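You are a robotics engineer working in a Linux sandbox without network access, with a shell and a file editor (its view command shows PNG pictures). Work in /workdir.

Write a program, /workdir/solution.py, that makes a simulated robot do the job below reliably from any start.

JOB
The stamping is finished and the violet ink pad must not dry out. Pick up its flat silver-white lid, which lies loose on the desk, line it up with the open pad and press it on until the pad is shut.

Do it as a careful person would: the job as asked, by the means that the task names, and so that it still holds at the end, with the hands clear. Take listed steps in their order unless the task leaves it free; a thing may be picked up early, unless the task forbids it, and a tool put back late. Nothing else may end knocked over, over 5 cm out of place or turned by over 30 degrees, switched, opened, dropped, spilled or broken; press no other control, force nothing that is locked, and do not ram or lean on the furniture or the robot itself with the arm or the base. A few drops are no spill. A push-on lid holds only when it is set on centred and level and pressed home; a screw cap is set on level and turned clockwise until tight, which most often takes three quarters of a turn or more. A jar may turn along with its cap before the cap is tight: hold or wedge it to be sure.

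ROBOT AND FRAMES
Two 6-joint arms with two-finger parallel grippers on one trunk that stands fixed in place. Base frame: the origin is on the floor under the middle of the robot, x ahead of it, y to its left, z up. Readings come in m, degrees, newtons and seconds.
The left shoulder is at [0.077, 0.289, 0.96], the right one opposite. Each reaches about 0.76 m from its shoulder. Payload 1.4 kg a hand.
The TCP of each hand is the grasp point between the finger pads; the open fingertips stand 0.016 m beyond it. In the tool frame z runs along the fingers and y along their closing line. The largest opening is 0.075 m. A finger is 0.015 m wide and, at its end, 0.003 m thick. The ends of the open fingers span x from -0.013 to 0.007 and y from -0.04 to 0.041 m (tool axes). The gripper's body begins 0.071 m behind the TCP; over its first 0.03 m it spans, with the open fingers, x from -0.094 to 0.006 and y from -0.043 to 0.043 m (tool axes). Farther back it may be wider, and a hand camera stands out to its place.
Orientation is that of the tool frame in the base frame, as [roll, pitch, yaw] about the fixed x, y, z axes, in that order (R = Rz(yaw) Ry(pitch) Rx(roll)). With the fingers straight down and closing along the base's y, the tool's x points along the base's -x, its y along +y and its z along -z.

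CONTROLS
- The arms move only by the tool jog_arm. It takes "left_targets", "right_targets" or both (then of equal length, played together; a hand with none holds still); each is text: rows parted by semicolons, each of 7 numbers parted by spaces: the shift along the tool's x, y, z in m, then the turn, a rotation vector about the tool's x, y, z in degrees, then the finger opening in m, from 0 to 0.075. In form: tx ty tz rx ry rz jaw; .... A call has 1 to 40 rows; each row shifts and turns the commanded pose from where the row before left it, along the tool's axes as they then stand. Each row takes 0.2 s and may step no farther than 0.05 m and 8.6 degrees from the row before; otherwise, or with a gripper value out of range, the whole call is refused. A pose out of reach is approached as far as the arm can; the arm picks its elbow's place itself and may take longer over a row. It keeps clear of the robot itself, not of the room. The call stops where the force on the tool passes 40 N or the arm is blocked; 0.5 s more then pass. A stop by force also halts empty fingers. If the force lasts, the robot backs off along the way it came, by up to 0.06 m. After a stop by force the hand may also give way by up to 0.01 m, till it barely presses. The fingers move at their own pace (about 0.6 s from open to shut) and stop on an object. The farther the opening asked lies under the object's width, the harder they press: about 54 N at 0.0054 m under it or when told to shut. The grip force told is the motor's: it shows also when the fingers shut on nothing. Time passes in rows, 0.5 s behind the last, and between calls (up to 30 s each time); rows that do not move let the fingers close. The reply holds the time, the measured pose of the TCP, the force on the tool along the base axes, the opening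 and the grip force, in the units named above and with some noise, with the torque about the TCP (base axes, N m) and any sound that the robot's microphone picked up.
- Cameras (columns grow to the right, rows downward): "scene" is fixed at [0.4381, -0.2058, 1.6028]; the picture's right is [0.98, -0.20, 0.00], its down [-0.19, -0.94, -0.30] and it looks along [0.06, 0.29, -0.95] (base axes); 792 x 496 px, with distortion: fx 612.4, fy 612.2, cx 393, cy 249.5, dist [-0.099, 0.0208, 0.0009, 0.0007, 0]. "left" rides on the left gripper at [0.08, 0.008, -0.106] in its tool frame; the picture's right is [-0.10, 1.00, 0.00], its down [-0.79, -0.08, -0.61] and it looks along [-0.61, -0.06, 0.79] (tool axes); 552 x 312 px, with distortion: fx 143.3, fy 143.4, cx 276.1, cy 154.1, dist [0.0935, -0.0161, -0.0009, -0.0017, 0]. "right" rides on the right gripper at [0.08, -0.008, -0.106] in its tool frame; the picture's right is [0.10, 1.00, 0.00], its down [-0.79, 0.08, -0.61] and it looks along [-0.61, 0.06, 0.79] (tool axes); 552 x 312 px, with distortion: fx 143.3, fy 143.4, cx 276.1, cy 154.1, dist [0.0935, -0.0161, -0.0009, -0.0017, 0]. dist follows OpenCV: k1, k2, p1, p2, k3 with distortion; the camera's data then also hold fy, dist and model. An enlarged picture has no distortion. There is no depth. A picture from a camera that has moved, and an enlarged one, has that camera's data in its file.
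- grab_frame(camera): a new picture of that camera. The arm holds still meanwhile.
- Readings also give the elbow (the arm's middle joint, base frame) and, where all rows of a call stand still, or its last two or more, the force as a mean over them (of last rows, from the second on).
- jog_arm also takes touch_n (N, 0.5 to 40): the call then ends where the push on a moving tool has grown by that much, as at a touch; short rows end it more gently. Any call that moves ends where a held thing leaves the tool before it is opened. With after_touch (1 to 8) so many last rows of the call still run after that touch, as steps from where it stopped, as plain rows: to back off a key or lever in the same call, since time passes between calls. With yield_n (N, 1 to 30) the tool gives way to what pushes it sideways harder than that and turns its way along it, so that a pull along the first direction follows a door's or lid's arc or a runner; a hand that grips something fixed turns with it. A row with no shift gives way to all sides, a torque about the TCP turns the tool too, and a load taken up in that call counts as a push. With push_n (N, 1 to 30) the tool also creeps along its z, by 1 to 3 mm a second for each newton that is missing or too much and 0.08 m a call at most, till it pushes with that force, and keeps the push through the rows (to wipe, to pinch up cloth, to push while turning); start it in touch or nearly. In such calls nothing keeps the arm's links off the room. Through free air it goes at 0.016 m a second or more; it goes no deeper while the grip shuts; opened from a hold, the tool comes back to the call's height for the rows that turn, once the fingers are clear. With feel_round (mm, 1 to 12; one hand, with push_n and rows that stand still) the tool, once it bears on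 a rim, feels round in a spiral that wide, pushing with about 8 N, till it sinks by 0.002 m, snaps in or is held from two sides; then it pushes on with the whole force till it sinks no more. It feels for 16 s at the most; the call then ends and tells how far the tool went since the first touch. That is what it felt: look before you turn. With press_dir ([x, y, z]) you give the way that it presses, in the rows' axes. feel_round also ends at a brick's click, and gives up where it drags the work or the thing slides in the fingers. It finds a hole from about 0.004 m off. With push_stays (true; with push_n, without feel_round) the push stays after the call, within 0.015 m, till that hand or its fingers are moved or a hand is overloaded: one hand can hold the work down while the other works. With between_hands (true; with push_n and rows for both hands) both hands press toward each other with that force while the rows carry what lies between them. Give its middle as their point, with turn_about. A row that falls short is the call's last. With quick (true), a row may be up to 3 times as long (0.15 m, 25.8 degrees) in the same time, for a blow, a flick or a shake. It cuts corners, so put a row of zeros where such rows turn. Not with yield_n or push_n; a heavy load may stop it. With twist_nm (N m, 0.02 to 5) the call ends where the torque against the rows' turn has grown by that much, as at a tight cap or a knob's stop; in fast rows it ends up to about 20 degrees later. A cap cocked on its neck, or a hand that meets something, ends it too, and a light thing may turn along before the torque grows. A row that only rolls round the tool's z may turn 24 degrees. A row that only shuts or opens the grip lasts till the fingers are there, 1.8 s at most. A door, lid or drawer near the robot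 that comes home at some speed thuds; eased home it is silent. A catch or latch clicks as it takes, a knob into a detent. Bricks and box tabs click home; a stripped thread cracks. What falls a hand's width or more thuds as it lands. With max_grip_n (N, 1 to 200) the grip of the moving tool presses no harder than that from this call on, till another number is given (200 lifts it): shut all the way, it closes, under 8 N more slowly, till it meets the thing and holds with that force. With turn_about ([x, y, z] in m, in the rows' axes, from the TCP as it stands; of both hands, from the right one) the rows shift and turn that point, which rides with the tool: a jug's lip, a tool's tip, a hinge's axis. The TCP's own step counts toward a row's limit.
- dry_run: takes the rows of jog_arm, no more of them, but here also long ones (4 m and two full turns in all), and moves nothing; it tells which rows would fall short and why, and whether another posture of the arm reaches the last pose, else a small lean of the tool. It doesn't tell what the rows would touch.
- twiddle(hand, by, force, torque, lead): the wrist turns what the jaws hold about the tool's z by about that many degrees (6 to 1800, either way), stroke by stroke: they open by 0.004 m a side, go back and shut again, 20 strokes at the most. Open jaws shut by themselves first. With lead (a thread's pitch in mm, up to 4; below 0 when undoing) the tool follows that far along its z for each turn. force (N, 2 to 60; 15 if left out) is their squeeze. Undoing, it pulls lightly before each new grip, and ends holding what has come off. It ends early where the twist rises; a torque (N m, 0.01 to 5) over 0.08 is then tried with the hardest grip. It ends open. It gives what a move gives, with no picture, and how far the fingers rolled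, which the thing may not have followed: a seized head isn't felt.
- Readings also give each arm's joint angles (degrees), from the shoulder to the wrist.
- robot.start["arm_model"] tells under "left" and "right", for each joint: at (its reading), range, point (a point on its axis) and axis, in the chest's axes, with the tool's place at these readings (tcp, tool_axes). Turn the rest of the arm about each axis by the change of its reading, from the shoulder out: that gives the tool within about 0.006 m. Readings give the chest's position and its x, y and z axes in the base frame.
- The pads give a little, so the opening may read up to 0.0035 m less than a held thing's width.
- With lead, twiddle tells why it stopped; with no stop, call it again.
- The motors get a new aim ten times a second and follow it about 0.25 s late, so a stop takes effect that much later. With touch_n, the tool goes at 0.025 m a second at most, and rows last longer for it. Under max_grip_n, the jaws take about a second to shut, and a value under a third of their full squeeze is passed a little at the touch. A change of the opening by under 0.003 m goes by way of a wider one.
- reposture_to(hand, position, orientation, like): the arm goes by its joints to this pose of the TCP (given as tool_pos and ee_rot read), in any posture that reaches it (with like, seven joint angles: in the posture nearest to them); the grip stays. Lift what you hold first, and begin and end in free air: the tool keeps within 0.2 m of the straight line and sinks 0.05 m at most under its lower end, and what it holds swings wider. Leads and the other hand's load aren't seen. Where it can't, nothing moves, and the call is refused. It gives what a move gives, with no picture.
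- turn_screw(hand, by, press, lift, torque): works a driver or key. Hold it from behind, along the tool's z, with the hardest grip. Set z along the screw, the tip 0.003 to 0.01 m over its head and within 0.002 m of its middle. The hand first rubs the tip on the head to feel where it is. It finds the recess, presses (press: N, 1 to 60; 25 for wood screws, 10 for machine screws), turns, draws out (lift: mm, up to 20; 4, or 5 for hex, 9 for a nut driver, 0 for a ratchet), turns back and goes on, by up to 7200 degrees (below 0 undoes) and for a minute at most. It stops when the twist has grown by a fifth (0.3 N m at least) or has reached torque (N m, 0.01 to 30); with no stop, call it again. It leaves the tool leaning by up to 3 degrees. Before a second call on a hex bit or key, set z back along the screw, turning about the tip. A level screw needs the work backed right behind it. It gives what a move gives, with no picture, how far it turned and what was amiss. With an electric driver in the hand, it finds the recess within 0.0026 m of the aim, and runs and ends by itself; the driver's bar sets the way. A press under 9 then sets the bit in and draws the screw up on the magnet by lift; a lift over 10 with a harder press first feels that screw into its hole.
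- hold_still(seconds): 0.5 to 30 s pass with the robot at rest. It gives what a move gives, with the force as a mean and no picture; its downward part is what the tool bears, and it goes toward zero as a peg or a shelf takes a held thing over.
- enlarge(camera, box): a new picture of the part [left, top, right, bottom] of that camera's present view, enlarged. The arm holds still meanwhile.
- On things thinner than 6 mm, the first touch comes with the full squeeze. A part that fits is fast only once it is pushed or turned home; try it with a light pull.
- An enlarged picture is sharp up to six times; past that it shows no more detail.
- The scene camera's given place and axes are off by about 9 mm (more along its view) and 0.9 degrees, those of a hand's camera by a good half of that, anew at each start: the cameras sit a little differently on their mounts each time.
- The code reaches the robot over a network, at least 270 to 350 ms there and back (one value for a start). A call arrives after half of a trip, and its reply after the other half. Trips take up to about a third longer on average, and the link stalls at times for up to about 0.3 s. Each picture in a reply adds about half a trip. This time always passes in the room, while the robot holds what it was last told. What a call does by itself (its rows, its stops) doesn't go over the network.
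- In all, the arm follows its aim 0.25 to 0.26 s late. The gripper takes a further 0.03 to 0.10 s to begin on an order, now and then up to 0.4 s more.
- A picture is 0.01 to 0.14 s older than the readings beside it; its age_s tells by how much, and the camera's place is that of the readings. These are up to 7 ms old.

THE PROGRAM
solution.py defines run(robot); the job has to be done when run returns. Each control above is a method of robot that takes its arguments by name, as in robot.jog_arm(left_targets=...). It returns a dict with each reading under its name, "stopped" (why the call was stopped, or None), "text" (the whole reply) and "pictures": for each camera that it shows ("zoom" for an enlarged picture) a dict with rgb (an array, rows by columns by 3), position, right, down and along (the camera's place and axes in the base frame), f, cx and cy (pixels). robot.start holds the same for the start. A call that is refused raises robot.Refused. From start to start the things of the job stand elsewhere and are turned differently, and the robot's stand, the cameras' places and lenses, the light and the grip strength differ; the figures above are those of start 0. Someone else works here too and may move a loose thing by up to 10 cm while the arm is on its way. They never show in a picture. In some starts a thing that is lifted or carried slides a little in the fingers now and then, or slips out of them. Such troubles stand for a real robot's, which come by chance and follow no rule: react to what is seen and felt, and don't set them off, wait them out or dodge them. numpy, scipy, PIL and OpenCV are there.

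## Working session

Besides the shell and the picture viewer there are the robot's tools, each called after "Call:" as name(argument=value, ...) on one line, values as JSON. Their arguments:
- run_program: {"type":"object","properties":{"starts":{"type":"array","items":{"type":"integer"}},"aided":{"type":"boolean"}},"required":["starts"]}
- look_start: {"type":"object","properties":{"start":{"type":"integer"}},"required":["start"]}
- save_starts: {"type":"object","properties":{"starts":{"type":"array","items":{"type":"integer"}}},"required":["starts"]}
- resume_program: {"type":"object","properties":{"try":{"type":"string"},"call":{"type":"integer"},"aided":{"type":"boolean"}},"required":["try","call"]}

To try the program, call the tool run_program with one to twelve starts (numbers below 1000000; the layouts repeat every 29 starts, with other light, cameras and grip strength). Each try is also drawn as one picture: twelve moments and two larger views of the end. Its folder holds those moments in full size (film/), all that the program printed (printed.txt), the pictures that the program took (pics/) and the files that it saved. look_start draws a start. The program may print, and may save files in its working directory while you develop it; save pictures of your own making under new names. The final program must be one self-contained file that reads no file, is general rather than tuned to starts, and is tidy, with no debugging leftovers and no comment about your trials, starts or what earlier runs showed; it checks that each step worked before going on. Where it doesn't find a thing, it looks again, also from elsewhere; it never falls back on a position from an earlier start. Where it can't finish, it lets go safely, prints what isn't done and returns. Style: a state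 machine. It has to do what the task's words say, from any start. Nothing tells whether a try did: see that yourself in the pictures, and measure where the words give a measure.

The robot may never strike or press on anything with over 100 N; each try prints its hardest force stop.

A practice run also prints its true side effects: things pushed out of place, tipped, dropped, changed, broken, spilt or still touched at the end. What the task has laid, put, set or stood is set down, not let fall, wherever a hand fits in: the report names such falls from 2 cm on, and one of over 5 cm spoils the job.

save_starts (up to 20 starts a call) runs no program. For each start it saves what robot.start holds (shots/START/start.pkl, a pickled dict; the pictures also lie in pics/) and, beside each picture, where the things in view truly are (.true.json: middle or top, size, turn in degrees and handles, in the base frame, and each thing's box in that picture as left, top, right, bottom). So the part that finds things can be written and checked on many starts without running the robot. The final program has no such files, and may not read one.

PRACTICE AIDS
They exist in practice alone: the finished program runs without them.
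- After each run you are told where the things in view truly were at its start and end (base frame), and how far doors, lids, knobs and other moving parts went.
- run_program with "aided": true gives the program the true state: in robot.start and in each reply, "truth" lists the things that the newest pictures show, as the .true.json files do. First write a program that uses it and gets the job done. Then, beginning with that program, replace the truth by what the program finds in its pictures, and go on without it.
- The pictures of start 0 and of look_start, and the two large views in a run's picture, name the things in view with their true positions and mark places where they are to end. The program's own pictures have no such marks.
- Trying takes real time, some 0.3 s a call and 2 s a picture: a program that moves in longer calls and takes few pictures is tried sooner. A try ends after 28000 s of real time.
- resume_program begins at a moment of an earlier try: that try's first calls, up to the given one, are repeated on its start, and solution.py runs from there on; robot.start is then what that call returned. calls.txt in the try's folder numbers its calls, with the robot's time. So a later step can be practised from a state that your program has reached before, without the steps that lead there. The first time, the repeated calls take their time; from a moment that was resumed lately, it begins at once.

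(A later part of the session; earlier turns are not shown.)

View /workdir/mine/m1.png

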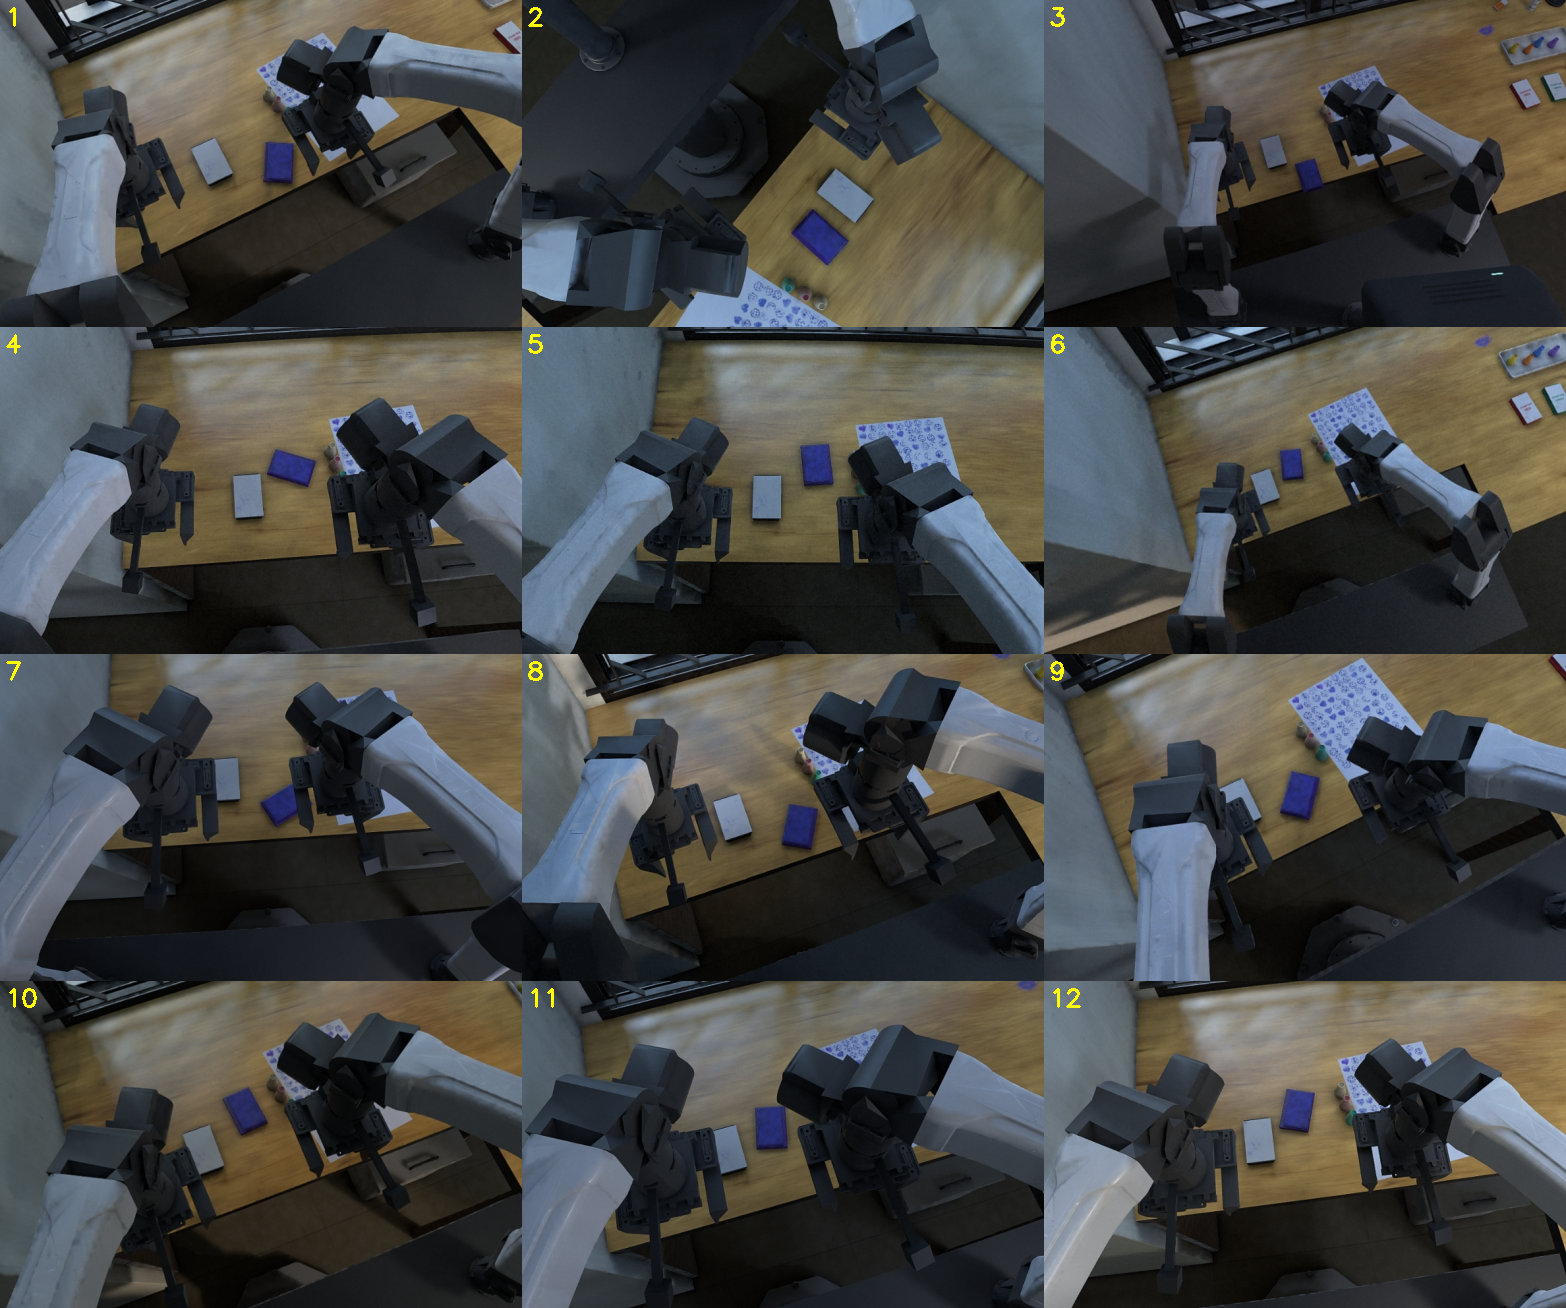

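View /workdir/mine/m3.png

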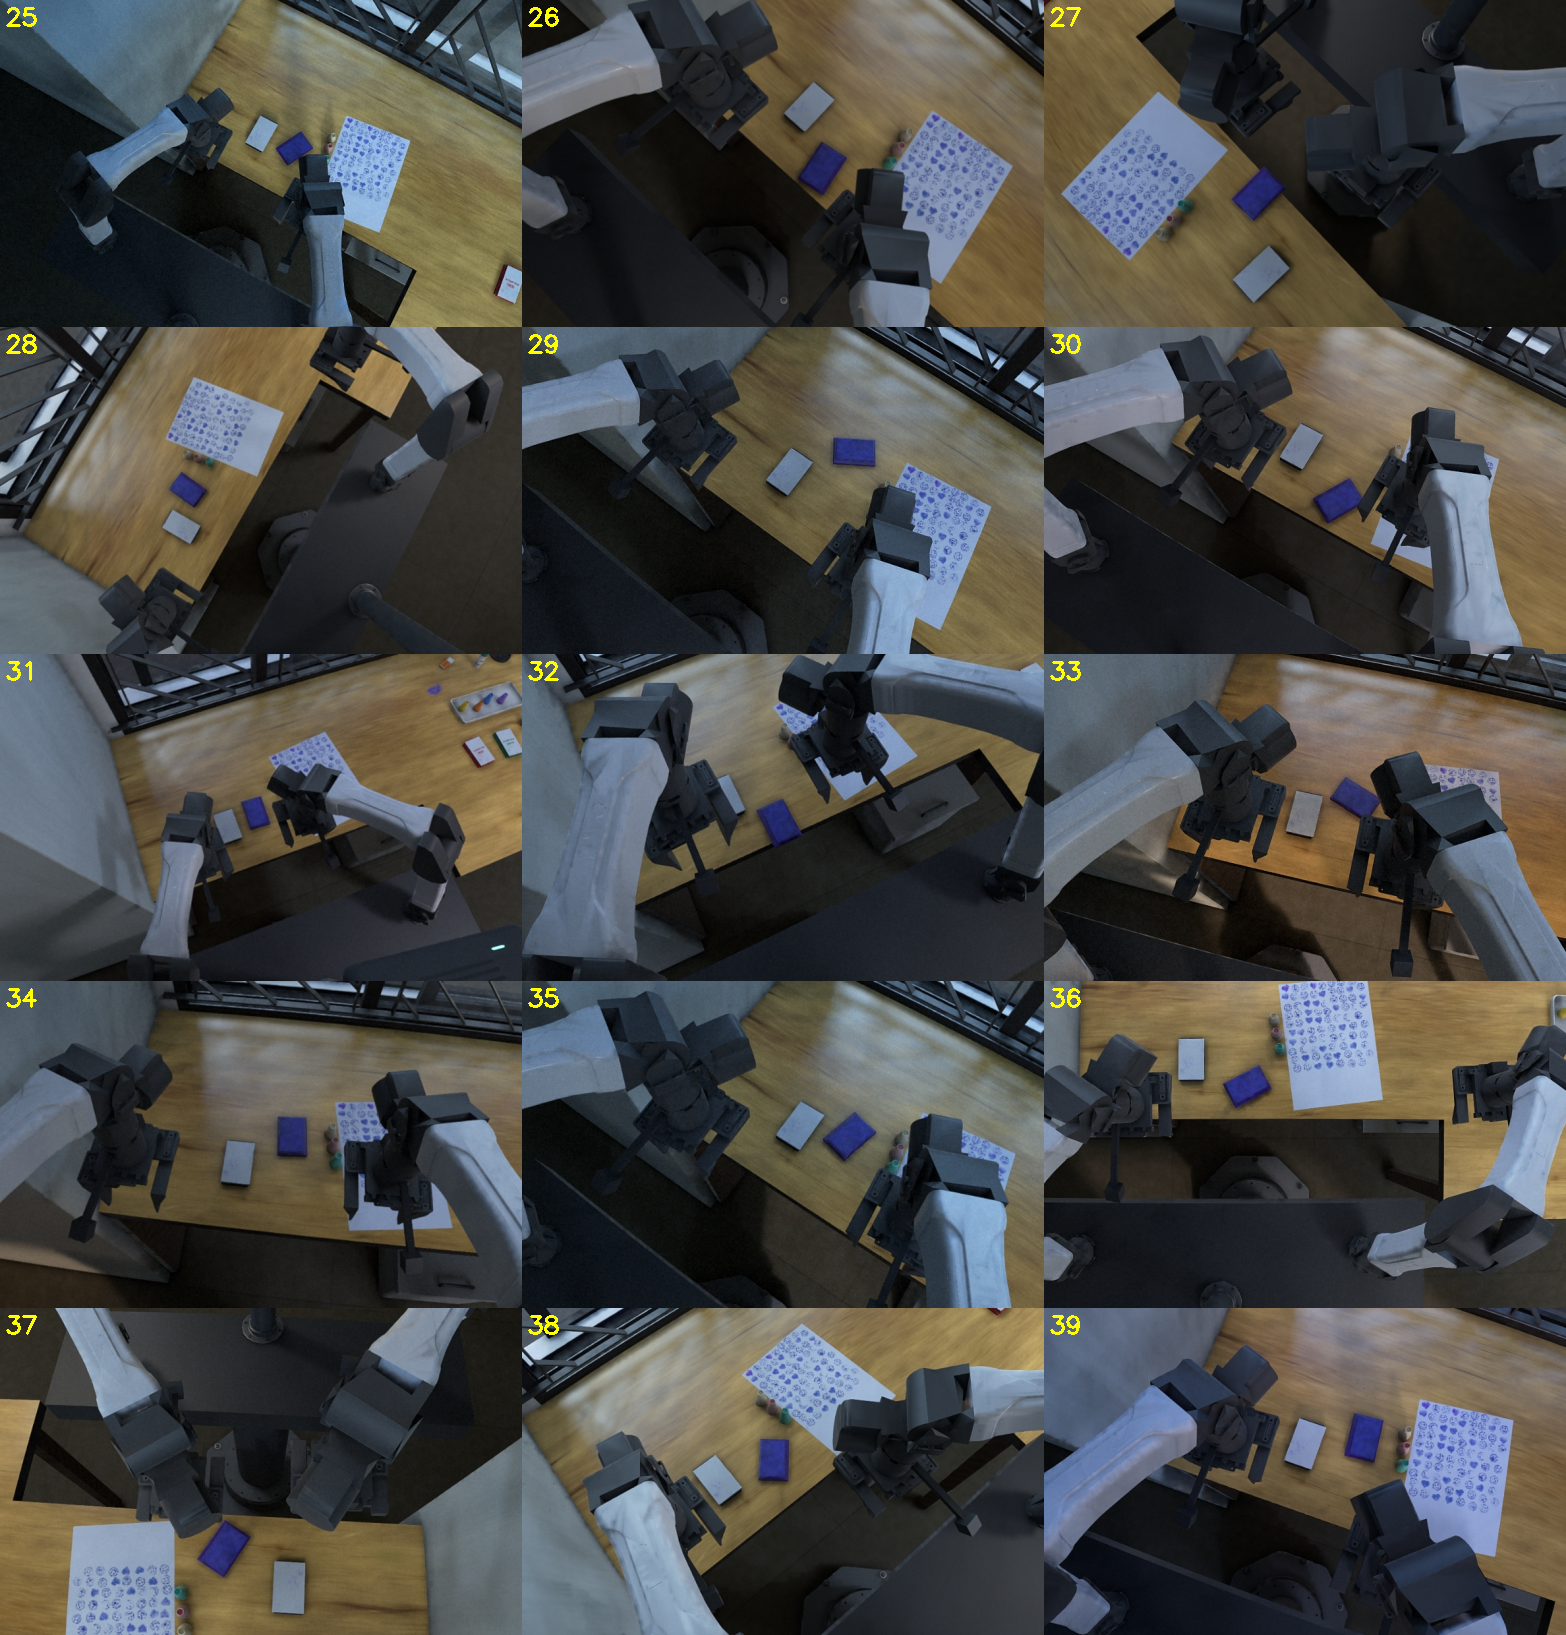

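```bash
cd /workdir; cat > solution.py <<'E'
import numpy as np, cv2
def run(robot):
    tr={t['name']:t for t in robot.start['truth']} if isinstance(robot.start['truth'],list) else None
    print(robot.start['truth'])
    for n in ['violet ink pad','lid of the violet ink pad']:
        import json
        t=tr[n]
        p=robot.start['pictures']['scene']
        d=np.array(t['centre'])-p['position']
        u=p['cx']+p['f']*d@p['right']/(d@p['along']); v=p['cy']+p['f']*d@p['down']/(d@p['along'])
        r=robot.enlarge(camera='scene',box=[int(u-66),int(v-50),int(u+66),int(v+50)])
        print(r['text']); print({k:(v if k!='rgb' else v.shape) for k,v in r['pictures']['zoom'].items()})
    r=robot.grab_frame(camera='left')
    print(r.keys())
    r=robot.jog_arm(left_targets='0 0 0 0 0 0 0.075')
    print(r['text'], r['pictures'].keys())
    r=robot.dry_run(left_targets='-0.4 0 0.1 0 0 0 0.075')
    print(r)
    print([m for m in dir(robot) if not m.startswith('_')])
E
```

```text
(no output)
```

Call:
run_program(starts=[0], aided=true)

```text
start 0: the program ran to its end; ended at 3 s after 5 calls; force stops 0; side effects: none; picture: runs/003_start0/film.png
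truly, at the start (base frame, m): violet ink pad middle [0.657, -0.058, 0.766], turned 33.0 degrees; lid of the violet ink pad middle [0.53, 0.03, 0.766], turned -90.0 degrees; teal smile stamp middle [0.553, -0.173, 0.782], turned -90.0 degrees; pink wink stamp middle [0.588, -0.165, 0.782], turned -50.0 degrees; half stamped sheet middle [0.573, -0.291, 0.76], its own corners [[0.413, -0.205, 0.76], [0.439, -0.414, 0.76], [0.734, -0.377, 0.76], [0.708, -0.169, 0.761]], 100% lying open; cream heart stamp middle [0.621, -0.159, 0.782], turned -100.0 degrees; cover of the cream stamp middle [0.621, -0.159, 0.763], turned -100.0 degrees
truly, at the end (base frame, m): violet ink pad middle [0.657, -0.058, 0.766], turned 33.0 degrees; lid of the violet ink pad middle [0.53, 0.03, 0.766], turned -90.0 degrees; teal smile stamp middle [0.553, -0.173, 0.782], turned -90.0 degrees; pink wink stamp middle [0.588, -0.165, 0.782], turned -50.0 degrees; half stamped sheet middle [0.573, -0.291, 0.76], its own corners [[0.413, -0.205, 0.76], [0.439, -0.414, 0.76], [0.734, -0.377, 0.76], [0.708, -0.169, 0.761]], 100% lying open; cream heart stamp middle [0.621, -0.159, 0.782], turned -100.0 degrees; cover of the cream stamp middle [0.621, -0.159, 0.763], turned -100.0 degrees
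en', 'truth', 'pictures'])
time: 2.5
left_tool_pos: [0.315, 0.1092, 0.9852]
left_ee_rot: [-179.4, 0.2, -179.7]
left_force: [0.3, -0.2, 0.6]
left_mean force: [-0.19, 0.29, 0.0]
left_moment: [-0.01, 0.02, 0.01]
left_finger_gap: 0.075
left_grip_force: 0.1
left_joint angles: [32.3, 17.7, 0.0, 82.8, 78.9, 89.6, 32.7]
left_elbow: [0.145, 0.2459, 1.211]
right_tool_pos: [0.2896, -0.1642, 0.9984]
right_ee_rot: [179.5, 0.1, -179.8]
right_force: [-0.3, -0.1, 0.2]
right_mean force: [-0.62, -0.32, -0.04]
right_moment: [0.01, 0.02, 0.04]
right_finger_gap: 0.075
right_grip_force: 0.1
right_joint angles: [26.2, 7.0, 0.0, 93.0, 79.7, 89.6, 26.0]
right_elbow: [0.1072, -0.2771, 1.2221]
left joints allow a turn about the tool's z of: [160.0, -80.0]
chest position: [0.0001, -0.0002, 0.9601]
chest axes: [[1.0, 0.0, 0.0], [0.0, 1.0, 0.0], [0.0, 0.0, 1.0]] dict_keys([])
{'stopped': None, 'text': 'left hand would fall short: row 1 (row 1: joint 4 at its end (1 is at the shoulder); short by 0.287 m and 0.0 degrees; no clear posture reaches the last pose from here)', 'left hand would fall short': 'row 1 (row 1: joint 4 at its end (1 is at the shoulder); short by 0.287 m and 0.0 degrees; no clear posture reaches the last pose from here)', 'truth': [{'name': 'violet ink pad', 'centre': [0.657, -0.058, 0.766], 'size': [0.064, 0.095, 0.012], 'yaw': 33.0, 'tilt': 0, 'foot_top_z': [0.76, 0.772]}, {'name': 'lid of the violet ink pad', 'centre': [0.53, 0.03, 0.766], 'size': [0.06, 0.099, 0.012], 'yaw': -90.0, 'tilt': 0, 'foot_top_z': [0.76, 0.772]}, {'name': 'teal smile stamp', 'centre': [0.553, -0.173, 0.782], 'size': [0.026, 0.025, 0.04], 'yaw': -90.0, 'tilt': 0, 'foot_top_z': [0.762, 0.802]}, {'name': 'pink wink stamp', 'centre': [0.588, -0.165, 0.782], 'size': [0.026, 0.025, 0.04], 'yaw': -50.0, 'tilt':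 0, 'foot_top_z': [0.762, 0.802]}, {'name': 'half stamped sheet', 'centre': [0.573, -0.291, 0.76], 'corners': [[0.734, -0.377, 0.76], [0.708, -0.169, 0.761], [0.413, -0.205, 0.76], [0.439, -0.414, 0.76]], 'top_z': 0.761, 'own_corners': [[0.413, -0.205, 0.76], [0.439, -0.414, 0.76], [0.734, -0.377, 0.76], [0.708, -0.169, 0.761]], 'lies_open': 1.0}, {'name': 'cream heart stamp', 'centre': [0.621, -0.159, 0.782], 'size': [0.026, 0.025, 0.04], 'yaw': -100.0, 'tilt': 0, 'foot_top_z': [0.762, 0.802]}, {'name': 'cover of the cream stamp', 'centre': [0.621, -0.159, 0.763], 'size': [0.026, 0.026, 0.006], 'yaw': -100.0, 'tilt': 0, 'foot_top_z': [0.76, 0.766]}], 'pictures': {}}
['Refused', 'start']
```

```bash
cd /workdir; ls -R runs/003_start0; cat runs/003_start0/calls.txt; grep -v "^\[{" runs/003_start0/printed.txt | head -30 | cut -c1-600
```

```text
runs/003_start0:
calls.txt
film
film.png
pics
printed.txt
solution.py

runs/003_start0/film:
00_0s.png
01_0s.png
02_0s.png
03_0s.png
04_0s.png
05_0s.png
06_3s.png
07_3s.png
08_3s.png
09_3s.png
10_3s.png
11_3s.png

runs/003_start0/pics:
000_left.json
000_left.png
000_right.json
000_right.png
000_scene.json
000_scene.png
001_zoom.json
001_zoom.png
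002_zoom.json
002_zoom.png
003_left.json
003_left.png
1 0.2 s enlarge
2 0.8 s enlarge
3 1.3 s grab_frame
4 2.5 s jog_arm
5 2.9 s dry_run
4.92 times; it has an f, cx and cy of its own
{'position': array([ 0.4381, -0.2058,  1.6028]), 'right': array([ 0.9805, -0.1967,  0.    ]), 'down': array([-0.1877, -0.9358, -0.2985]), 'along': array([ 0.0587,  0.2927, -0.9544]), 'f': 3013.4, 'cx': -259.7, 'cy': 2.9, 'age_s': 0.111, 'rgb': (498, 792, 3)}
4.97 times; it has an f, cx and cy of its own
{'position': array([ 0.4381, -0.2058,  1.6028]), 'right': array([ 0.9805, -0.1967,  0.    ]), 'down': array([-0.1877, -0.9358, -0.2985]), 'along': array([ 0.0587,  0.2927, -0.9544]), 'f': 3041.7, 'cx': 246.2, 'cy': 211.6, 'age_s': 0.063, 'rgb': (498, 792, 3)}
dict_keys(['stopped', 'text', 'taken', 'truth', 'pictures'])
time: 2.5
left_tool_pos: [0.315, 0.1092, 0.9852]
left_ee_rot: [-179.4, 0.2, -179.7]
left_force: [0.3, -0.2, 0.6]
left_mean force: [-0.19, 0.29, 0.0]
left_moment: [-0.01, 0.02, 0.01]
left_finger_gap: 0.075
left_grip_force: 0.1
left_joint angles: [32.3, 17.7, 0.0, 82.8, 78.9, 89.6, 32.7]
left_elbow: [0.145, 0.2459, 1.211]
right_tool_pos: [0.2896, -0.1642, 0.9984]
right_ee_rot: [179.5, 0.1, -179.8]
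right_force: [-0.3, -0.1, 0.2]
right_mean force: [-0.62, -0.32, -0.04]
right_moment: [0.01, 0.02, 0.04]
right_finger_gap: 0.075
right_grip_force: 0.1
right_joint angles: [26.2, 7.0, 0.0, 93.0, 79.7, 89.6, 26.0]
right_elbow: [0.1072, -0.2771, 1.2221]
left joints allow a turn about the tool's z of: [160.0, -80.0]
chest position: [0.0001, -0.0002, 0.9601]
chest axes: [[1.0, 0.0, 0.0], [0.0, 1.0, 0.0], [0.0, 0.0, 1.0]] dict_keys([])
{'stopped': None, 'text': 'left hand would fall short: row 1 (row 1: joint 4 at its end (1 is at the shoulder); short by 0.287 m and 0.0 degrees; no clear posture reaches the last pose from here)', 'left hand would fall short': 'row 1 (row 1: joint 4 at its end (1 is at the shoulder); short by 0.287 m and 0.0 degrees; no clear posture reaches the last pose from here)', 'truth': [{'name': 'violet ink pad', 'centre': [0.657, -0.058, 0.766], 'size': [0.064, 0.095, 0.012], 'yaw': 33.0, 'tilt': 0, 'foot_top_z': [0.76, 0.772]}, {'name': 'lid of the violet ink pad', 'centre': [0.53, 0.03, 0.766], 'si
['Refused', 'start']
```

View /workdir/runs/003_start0/pics/001_zoom.png

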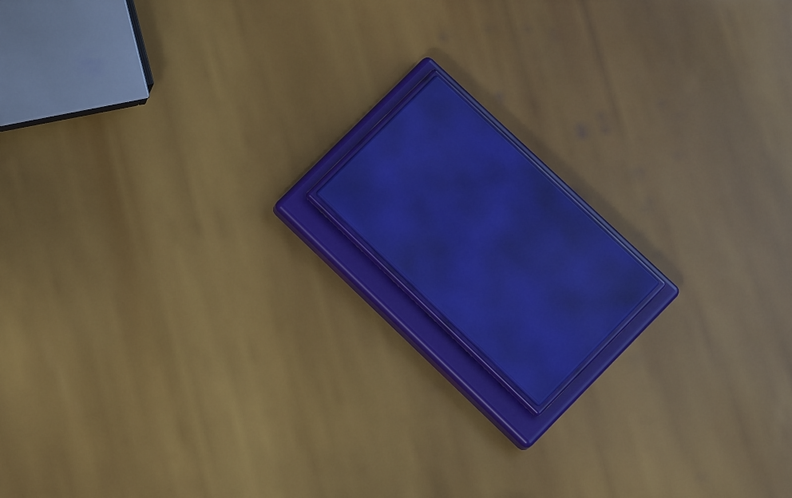

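View /workdir/runs/003_start0/pics/002_zoom.png

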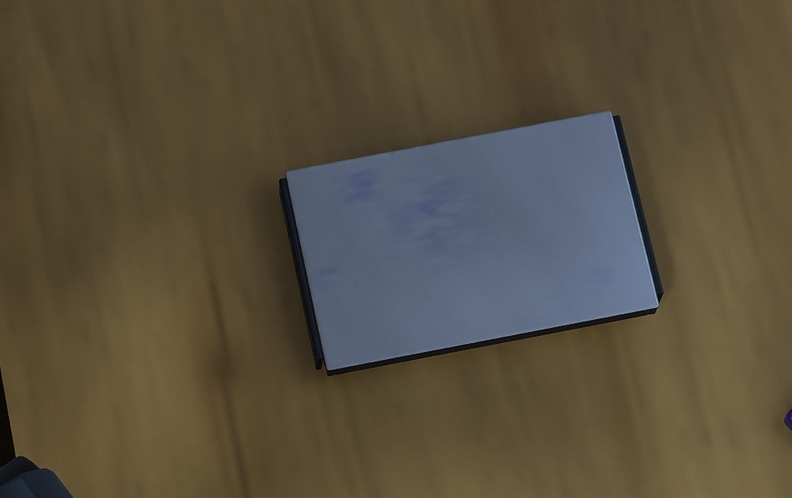

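View /workdir/runs/003_start0/film.png

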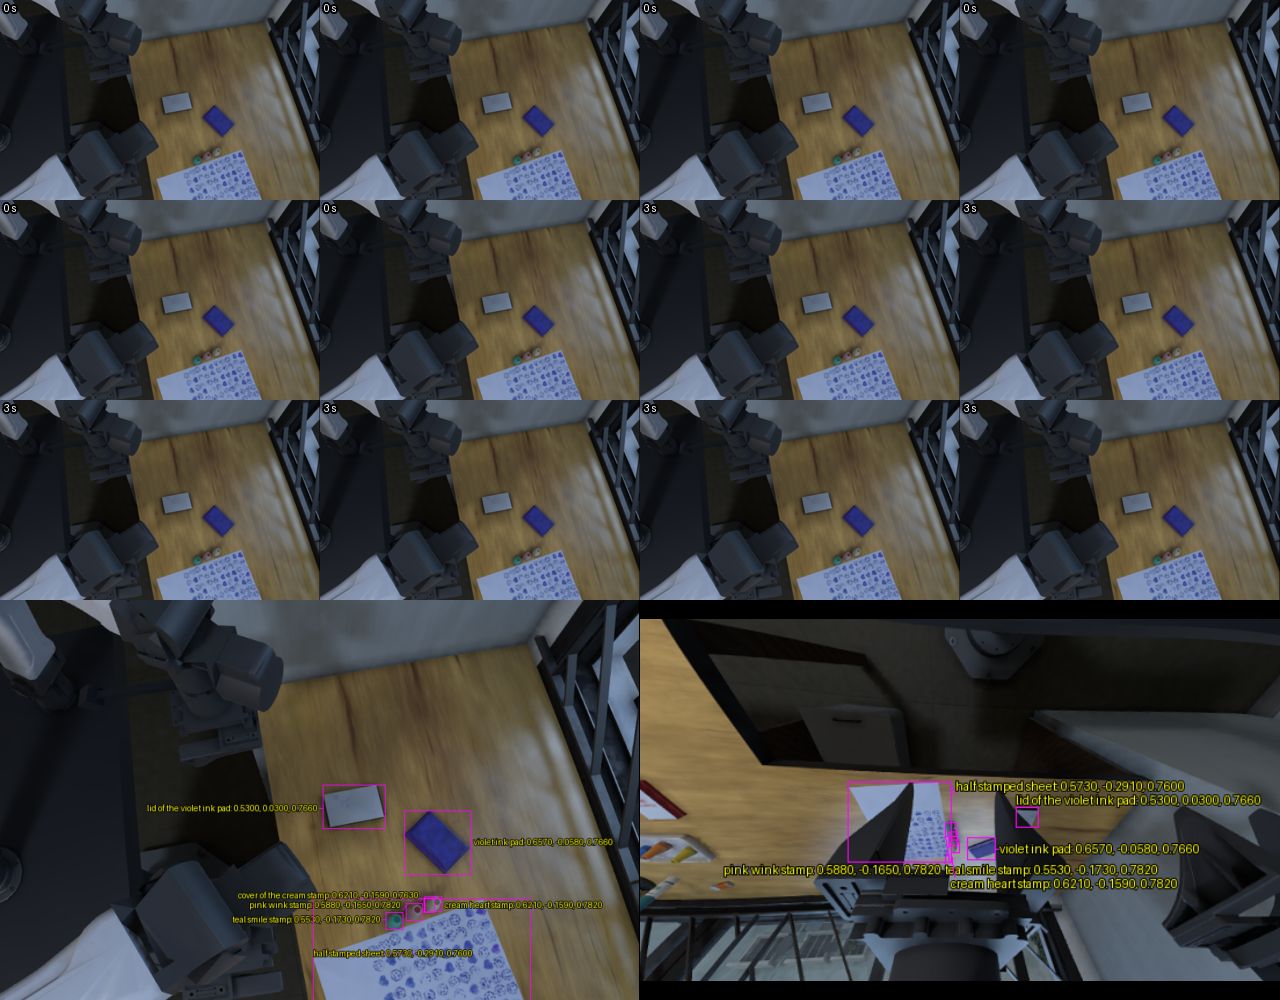

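```bash
cd /workdir; cat > kin.py <<'E'
import numpy as np
from scipy.spatial.transform import Rotation as Rot
def rv(v): return Rot.from_rotvec(np.asarray(v,float)).as_matrix()
def pose(R,p):
    T=np.eye(4);T[:3,:3]=R;T[:3,3]=p;return T
def inv(T): return pose(T[:3,:3].T,-T[:3,:3].T@T[:3,3])
class Arm:
    def __init__(s,start,side):
        m=start['arm_model'][side]; k=[0,1,3,4,5,6]
        C=np.array(start['chest axes']).T; c=np.array(start['chest position'])
        s.q0=np.radians(m['at'])[k]; s.lim=np.radians(m['range'])[k]
        s.pt=np.array(m['point'])[k]@C.T+c; ax=np.array(m['axis'])[k]@C.T; s.ax=ax/np.linalg.norm(ax,axis=1)[:,None]
        s.T0=pose(Rot.from_matrix(C@np.array(m['tool_axes']).T).as_matrix(),C@np.array(m['tcp'])+c)
    def fk(s,q,full=False):
        T=np.eye(4);P=[];A=[]
        for p,a,d in zip(s.pt,s.ax,q-s.q0):
            P.append(T[:3,:3]@p+T[:3,3]);A.append(T[:3,:3]@a)
            K=np.array([[0,-a[2],a[1]],[a[2],0,-a[0]],[-a[1],a[0],0]]);R=np.eye(3)+np.sin(d)*K+(1-np.cos(d))*K@K
            T=T@pose(R,p-R@p)
        T=T@s.T0
        return (T,np.array(P),np.array(A)) if full else T
    def ik(s,G,q=None,n=60):
        q=s.q0.copy() if q is None else q.copy()
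        for i in range(n):
            T,P,A=s.fk(q,True)
            e=np.r_[G[:3,3]-T[:3,3],0.3*Rot.from_matrix(G[:3,:3]@T[:3,:3].T).as_rotvec()]
            if np.linalg.norm(e)<1e-5: break
            J=np.vstack([np.cross(A,T[:3,3]-P).T,0.3*A.T])
            dq=np.linalg.solve(J.T@J+1e-4*np.eye(6),J.T@e)
            dq*=min(1,0.3/abs(dq).max())
            q=np.clip(q+dq,s.lim[:,0],s.lim[:,1])
        return q,np.linalg.norm(e)
def hand(p,head,tilt):
    h=np.radians(head);t=np.radians(tilt)
    f=np.array([np.cos(h),np.sin(h),0]);u=np.array([0,0,1.])
    z=np.sin(t)*f-np.cos(t)*u; y=np.cross(u,f); x=np.cross(y,z)
    return pose(np.c_[x,y,z],p)
E
cat > t1.py <<'E'
from kin import *
import pickle,json
np.set_printoptions(precision=3,suppress=True,linewidth=150)
d=pickle.load(open('shots/0/start.pkl','rb'))
A={s:Arm(d,s) for s in ['left','right']}
for s in A:
    T,P,X=A[s].fk(np.radians([0,0,90,0,90,0]),True);print(s,T,P,X,sep='\n')
T,P,X=A['left'].fk(np.radians([0,90,175,0,90,0]),True);print(T,P)
def mintilt(a,c,head,off):
    f=np.array([np.cos(np.radians(head)),np.sin(np.radians(head)),0])
    ok=[]
    for t in range(-30,70,5):
        G=hand(np.r_[c[:2],0.80]-off*f,head,t)
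        q0=a.q0.copy()
        q,e=a.ik(G,q0)
        if e<1e-3 and q[2]<np.radians(165): ok.append(t)
    return (ok[0],ok[-1]) if ok else None
for s in range(29):
    th={t['name']:t for t in json.load(open(f'shots/{s}/pics/000_scene.true.json'))['things']}
    p=th['violet ink pad'];l=th['lid of the violet ink pad']
    h=(p['yaw']+90+90)%180-90
    print(s,p['centre'][:2],h,l['centre'][:2],end=' ')
    for side in A:
        print('|',side,'lid',mintilt(A[side],l['centre'],0,0.02),'pad',[(hh,mintilt(A[side],p['centre'],hh,0.02)) for hh in ([h] if abs(h)<40 else [h,h-180*np.sign(h)])],end=' ')
    print()
E
time python3 t1.py
```

```text
left
[[ 0.     0.     1.     0.565]
 [ 0.     1.    -0.     0.3  ]
 [-1.     0.     0.     1.24 ]
 [ 0.     0.     0.     1.   ]]
[[0.06  0.3   0.919]
 [0.08  0.3   0.96 ]
 [0.08  0.3   1.224]
 [0.325 0.3   1.284]
 [0.399 0.3   1.324]
 [0.434 0.3   1.284]]
[[ 0.  0. -1.]
 [ 0.  1.  0.]
 [ 0.  1.  0.]
 [ 0.  1.  0.]
 [-0.  0.  1.]
 [-1.  0. -0.]]
right
[[ 0.     0.     1.     0.565]
 [-0.     1.    -0.    -0.3  ]
 [-1.    -0.     0.     1.24 ]
 [ 0.     0.     0.     1.   ]]
[[ 0.06  -0.3    0.919]
 [ 0.08  -0.3    0.96 ]
 [ 0.08  -0.3    1.224]
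 [ 0.325 -0.3    1.284]
 [ 0.399 -0.3    1.324]
 [ 0.434 -0.3    1.284]]
[[ 0.  0.  1.]
 [ 0.  1.  0.]
 [ 0.  1. -0.]
 [ 0.  1. -0.]
 [ 0. -0. -1.]
 [ 1. -0.  0.]]
[[-0.087  0.    -0.996 -0.138]
 [ 0.     1.     0.     0.3  ]
 [ 0.996 -0.    -0.087  0.902]
 [ 0.     0.     0.     1.   ]] [[ 0.06   0.3    0.919]
 [ 0.08   0.3    0.96 ]
 [ 0.344  0.3    0.96 ]
 [ 0.105  0.3    0.879]
 [ 0.035  0.3    0.833]
 [-0.004  0.3    0.87 ]]
0 [0.657, -0.058] -57.0 [0.53, 0.03] | left lid (10, 65) pad [(-57.0, (55, 65)), (np.float64(123.0), None)] | right lid (20, 65) pad [(-57.0, None), (np.float64(123.0), None)] 
1 [0.412, -0.052] -30.0 [0.48, 0.08] | left lid (-5, 65) pad [(-30.0, (0, 65))] | right lid (20, 65) pad [(-30.0, (-30, 65))] 
2 [0.493, -0.014] -3.0 [0.48, 0.08] | left lid (-5, 65) pad [(-3.0, (10, 65))] | right lid (20, 65) pad [(-3.0, (5, 65))] 
3 [0.377, -0.003] 0.0 [0.48, 0.08] | left lid (-5, 65) pad [(0.0, (-20, 65))] | right lid (20, 65) pad [(0.0, (-20, 65))] 
4 [0.54, -0.07] 68.0 [0.48, 0.03] | left lid (0, 65) pad [(68.0, None), (np.float64(-112.0), None)] | right lid (10, 65) pad [(68.0, (10, 65)), (np.float64(-112.0), None)] 
5 [0.607, -0.078] 4.0 [0.53, 0.03] | left lid (10, 65) pad [(4.0, (50, 65))] | right lid (20, 65) pad [(4.0, (25, 65))] 
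6 [0.57, -0.017] -15.0 [0.53, 0.08] | left lid (5, 65) pad [(-15.0, (25, 65))] | right lid (30, 65) pad [(-15.0, (25, 65))] 
7 [0.418, -0.048] -62.0 [0.48, 0.08] | left lid (-5, 65) pad [(-62.0, (0, 65)), (np.float64(118.0), None)] | right lid (20, 65) pad [(-62.0, (-30, 45)), (np.float64(118.0), (-30, 65))] 
8 [0.413, -0.049] -30.0 [0.48, 0.08] | left lid (-5, 65) pad [(-30.0, (0, 65))] | right lid (20, 65) pad [(-30.0, (-30, 65))] 
9 [0.491, 0.008] -41.0 [0.53, 0.13] | left lid (0, 65) pad [(-41.0, (5, 65)), (np.float64(139.0), None)] | right lid (45, 65) pad [(-41.0, (5, 65)), (np.float64(139.0), (-30, 5))] 
10 [0.535, -0.032] 5.0 [0.48, 0.08] | left lid (-5, 65) pad [(5.0, (25, 65))] | right lid (20, 65) pad [(5.0, (10, 65))] 
11 [0.504, -0.02] -13.0 [0.48, 0.08] | left lid (-5, 65) pad [(-13.0, (10, 65))] | right lid (20, 65) pad [(-13.0, (5, 65))] 
12 [0.541, -0.01] -17.0 [0.48, 0.08] | left lid (-5, 65) pad [(-17.0, (20, 65))] | right lid (20, 65) pad [(-17.0, (20, 65))] 
13 [0.473, -0.007] -77.0 [0.53, 0.13] | left lid (0, 65) pad [(-77.0, (5, 65)), (np.float64(103.0), None)] | right lid (45, 65) pad [(-77.0, (-30, 15)), (np.float64(103.0), (-5, 65))] 
14 [0.539, -0.027] 40.0 [0.48, 0.08] | left lid (-5, 65) pad [(40.0, None), (np.float64(-140.0), None)] | right lid (20, 65) pad [(40.0, (15, 65)), (np.float64(-140.0), None)] 
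15 [0.436, -0.056] 77.0 [0.48, 0.08] | left lid (-5, 65) pad [(77.0, (-30, 0)), (np.float64(-103.0), (0, 65))] | right lid (20, 65) pad [(77.0, (-15, 65)), (np.float64(-103.0), None)] 
16 [0.493, 0.0] -11.0 [0.53, 0.13] | left lid (0, 65) pad [(-11.0, (5, 65))] | right lid (45, 65) pad [(-11.0, (5, 65))] 
17 [0.595, -0.026] 2.0 [0.48, 0.08] | left lid (-5, 65) pad [(2.0, (35, 65))] | right lid (20, 65) pad [(2.0, (25, 65))] 
18 [0.437, -0.053] -22.0 [0.53, 0.08] | left lid (5, 65) pad [(-22.0, (5, 65))] | right lid (30, 65) pad [(-22.0, (-20, 65))] 
19 [0.442, -0.058] -37.0 [0.53, 0.08] | left lid (5, 65) pad [(-37.0, (5, 65))] | right lid (30, 65) pad [(-37.0, (-30, 65))] 
20 [0.488, -0.058] -7.0 [0.53, 0.08] | left lid (5, 65) pad [(-7.0, (15, 65))] | right lid (30, 65) pad [(-7.0, (-5, 65))] 
21 [0.554, -0.016] 14.0 [0.53, 0.08] | left lid (5, 65) pad [(14.0, (30, 65))] | right lid (30, 65) pad [(14.0, (20, 65))] 
22 [0.572, -0.029] 10.0 [0.58, 0.08] | left lid (15, 65) pad [(10.0, (35, 65))] | right lid (40, 65) pad [(10.0, (20, 65))] 
23 [0.431, -0.07] -83.0 [0.53, 0.03] | left lid (10, 65) pad [(-83.0, (5, 65)), (np.float64(97.0), None)] | right lid (20, 65) pad [(-83.0, (-30, 15)), (np.float64(97.0), (-30, 65))] 
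24 [0.506, -0.087] -66.0 [0.58, 0.03] | left lid (25, 65) pad [(-66.0, (25, 65)), (np.float64(114.0), None)] | right lid (30, 65) pad [(-66.0, (-30, 45)), (np.float64(114.0), (-30, 50))] 
25 [0.539, -0.027] -27.0 [0.53, 0.08] | left lid (5, 65) pad [(-27.0, (20, 65))] | right lid (30, 65) pad [(-27.0, (15, 65))] 
26 [0.451, 0.022] 9.0 [0.53, 0.13] | left lid (0, 65) pad [(9.0, (-10, 65))] | right lid (45, 65) pad [(9.0, (0, 65))] 
27 [0.428, -0.042] 3.0 [0.53, 0.08] | left lid (5, 65) pad [(3.0, (0, 65))] | right lid (30, 65) pad [(3.0, (-15, 65))] 
28 [0.52, -0.022] -6.0 [0.48, 0.08] | left lid (-5, 65) pad [(-6.0, (15, 65))] | right lid (20, 65) pad [(-6.0, (10, 65))] 
real	0m20.097s
user	0m19.364s
sys	0m0.160s
```

```bash
cd /workdir; cat > devlib.py <<'E'

import pickle
np.set_printoptions(precision=4,suppress=True,linewidth=150)
def rpose(r,s): return pose(Rot.from_euler('xyz',r[s+'_ee_rot'],degrees=True).as_matrix(),r[s+'_tool_pos'])
class Dev:
    def __init__(s,robot):
        s.r=robot; s.last=robot.start; s.cmd={k:rpose(robot.start,k) for k in ['left','right']}; s.jaw={k:robot.start[k+'_finger_gap'] for k in s.cmd}; s.n=0
    def rows(s,A,B,jaw,step=0.03,deg=6):
        w=Rot.from_matrix(A[:3,:3].T@B[:3,:3]).as_rotvec()
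        n=int(max(1,np.ceil(np.linalg.norm(B[:3,3]-A[:3,3])/step),np.ceil(np.degrees(np.linalg.norm(w))/deg)))
        out=[];P=A
        for i in range(1,n+1):
            Q=pose(A[:3,:3]@rv(w*i/n),A[:3,3]+(B[:3,3]-A[:3,3])*i/n);D=inv(P)@Q;P=Q
            out.append(' '.join('%.5f'%v for v in [*D[:3,3],*np.degrees(w/n),jaw]))
        return out
    def go(s,k,G,jaw=None,step=0.03,deg=6,**kw):
        if jaw is not None: s.jaw[k]=jaw
        rows=s.rows(s.cmd[k],G,s.jaw[k],step,deg)
        for i in range(0,len(rows),40):
            r=s.r.jog_arm(**{k+'_targets':';'.join(rows[i:i+40])},**kw)
        s.cmd[k]=G.copy(); s.last=r
        M=rpose(r,k)
        print('t',r['time'],k,'err mm',(M[:3,3]-G[:3,3])*1e3,'deg',np.degrees(Rot.from_matrix(M[:3,:3]@G[:3,:3].T).as_rotvec()),'F',r[k+'_force'],'gap',r[k+'_finger_gap'],'stop',r['stopped'],r[k+'_joint angles'])
        return r
    def zoom(s,cam,box,tag=''):
        r=s.r.enlarge(camera=cam,box=[int(b) for b in box])
        s.n+=1
        return r['pictures']['zoom']
    def zoomat(s,cam,X,half):
        p=s.r.grab_frame(camera=cam)['pictures'][cam]
        d=np.array(X)-p['position']
        u=p['cx']+p['f']*d@p['right']/(d@p['along']); v=p['cy']+p['f']*d@p['down']/(d@p['along'])
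        H,W=p['rgb'].shape[:2];hv=half*H/W
        return s.zoom(cam,[u-half,v-hv,u+half,v+hv])
E
cat > probe.py <<'E'
def run(robot):
    D=Dev(robot)
    tr={t['name']:t for t in robot.start['truth']}
    pad=np.array(tr['violet ink pad']['centre']);lid=np.array(tr['lid of the violet ink pad']['centre'])
    D.go('right',hand([0.30,-0.3,1.0],0,0))
    for c,h0 in [(lid,0),(pad,tr['violet ink pad']['yaw']-90)]:
        for head,tilt,back,z in [(0,0,0.0,0.85),(0,20,0.03,0.82),(0,40,0.04,0.81),(-50,40,0.04,0.81),(-80,30,0.03,0.81),(-85,44,0.04,0.805)]:
            f=np.array([np.cos(np.radians(head)),np.sin(np.radians(head)),0])
            D.go('left',hand(np.r_[c[:2],z]-back*f,head,tilt))
            D.zoomat('left',c,70)
        D.go('left',hand(np.r_[c[:2],0.87],0,10))
    D.zoomat('right',rpose(D.last,'left')[:3,3]+[-0.05,0,0.08],120)
E
cat kin.py devlib.py probe.py > solution.py
```

```text
(no output)
```

Call:
run_program(starts=[3], aided=true)

```text
start 3: the program crashed; ended at 48 s after 41 calls; force stops 0; side effects: none; picture: runs/004_start3/film.png
truly, at the start (base frame, m): violet ink pad middle [0.377, -0.003, 0.766], turned -90.0 degrees; lid of the violet ink pad middle [0.48, 0.08, 0.766], turned -90.0 degrees; teal smile stamp middle [0.503, -0.123, 0.782], turned -90.0 degrees; cover of the teal stamp middle [0.503, -0.123, 0.763], turned -90.0 degrees; pink wink stamp middle [0.538, -0.115, 0.782], turned -50.0 degrees; cover of the pink stamp middle [0.538, -0.115, 0.763], turned -50.0 degrees; cream heart stamp middle [0.571, -0.109, 0.782], turned -100.0 degrees; half stamped sheet middle [0.523, -0.241, 0.76], its own corners [[0.363, -0.155, 0.76], [0.389, -0.364, 0.76], [0.684, -0.327, 0.76], [0.658, -0.119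, 0.761]], 100% lying open; cover of the cream stamp middle [0.571, -0.109, 0.763], turned -100.0 degrees
truly, at the end (base frame, m): violet ink pad middle [0.377, -0.003, 0.766], turned -90.0 degrees; lid of the violet ink pad middle [0.48, 0.08, 0.766], turned -90.0 degrees; teal smile stamp middle [0.503, -0.123, 0.782], turned -90.0 degrees; pink wink stamp middle [0.538, -0.115, 0.782], turned -50.0 degrees; cover of the pink stamp middle [0.538, -0.115, 0.763], turned -50.0 degrees; cream heart stamp middle [0.571, -0.109, 0.782], turned -100.0 degrees; cover of the cream stamp middle [0.571, -0.109, 0.763], turned -100.0 degrees; half stamped sheet middle [0.523, -0.241, 0.76], its own corners [[0.363, -0.155, 0.76], [0.389, -0.364, 0.76], [0.684, -0.327, 0.76], [0.658, -0.119, 0.761]], 100% lying open
0.6] gap 0.0749 stop None [21.3, 26.8, 0.0, 119.2, -3.1, 72.5, -22.7]
t 17.1 left err mm [-0.4906  0.9558  2.6   ] deg [ 0.0605 -0.3411  0.3   ] F [-5.4, 0.8, 0.1] gap 0.0749 stop None [19.7, 38.9, 0.0, 92.3, 32.5, 64.5, -56.4]
t 19.8 left err mm [ 2.7862 -1.5478  5.2   ] deg [ 0.1418 -0.4938  0.0858] F [-4.0, -0.7, 0.9] gap 0.0749 stop None [13.5, 39.0, 0.0, 96.8, 26.7, 49.0, -65.1]
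t 25.0 left err mm [ 0.5 -0.4  3.4] deg [-0.493  -0.2987 -0.3881] F [-9.6, 6.1, -1.2] gap 0.0749 stop None [26.8, 50.0, 0.0, 56.6, 64.0, 94.1, 26.1]
t 26.9 left err mm [ 2.5  0.1 -2.9] deg [-0.0003 -0.4    -0.1   ] F [2.8, -2.9, 0.1] gap 0.0749 stop None [39.9, 50.3, 0.0, 62.9, 66.5, 90.3, 39.9]
t 29.8 left err mm [-0.3  1.8 -6. ] deg [ 0.5686  1.0985 -0.1002] F [6.5, -6.1, -1.4] gap 0.0749 stop None [47.8, 34.7, 0.0, 97.2, 35.5, 104.3, 46.1]
t 32.7 left err mm [-1.3  1.  -4.9] deg [ 0.5445  0.9976 -0.0547] F [1.3, -2.0, -2.0] gap 0.0749 stop None [55.9, 28.0, 0.0, 116.1, 11.8, 121.7, 48.8]
t 36.4 left err mm [-2.3885  1.0582 -3.9   ] deg [0.4353 0.5694 0.2724] F [-1.4, -0.5, -2.6] gap 0.0749 stop None [41.7, 20.1, 0.0, 131.8, -10.9, 84.8, -6.1]
t 39.5 left err mm [-0.4906  0.6558  1.9   ] deg [-0.1524 -0.2901 -0.0495] F [-4.4, 2.2, 0.6] gap 0.0749 stop None [37.0, 28.2, 0.0, 111.2, 17.4, 70.1, -39.0]
t 42.1 left err mm [-1.2138  0.4522 -4.7   ] deg [0.8488 0.589  0.2177] F [2.0, -2.6, -0.2] gap 0.0749 stop None [30.7, 27.4, 0.0, 121.1, 3.0, 56.1, -45.1]
t 47.2 left err mm [0.1 0.8 2.6] deg [-0.3938  0.1007 -0.2691] F [-6.9, 6.2, -1.6] gap 0.0749 stop None [42.2, 40.1, 0.0, 73.8, 58.4, 96.3, 41.6]
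Traceback (most recent call last):
  File "solution.py", line 83, in run
    D.zoomat('right',rpose(D.last,'left')[:3,3]+[-0.05,0,0.08],120)
    ~~~~~~~~^^^^^^^^^^^^^^^^^^^^^^^^^^^^^^^^^^^^^^^^^^^^^^^^^^^^^^^
  File "solution.py", line 71, in zoomat
    return s.zoom(cam,[u-half,v-hv,u+half,v+hv])
           ~~~~~~^^^^^^^^^^^^^^^^^^^^^^^^^^^^^^^
  File "solution.py", line 63, in zoom
    r=s.r.enlarge(camera=cam,box=[int(b) for b in box])
Refused: 606 is not a number from 0 to 552
```

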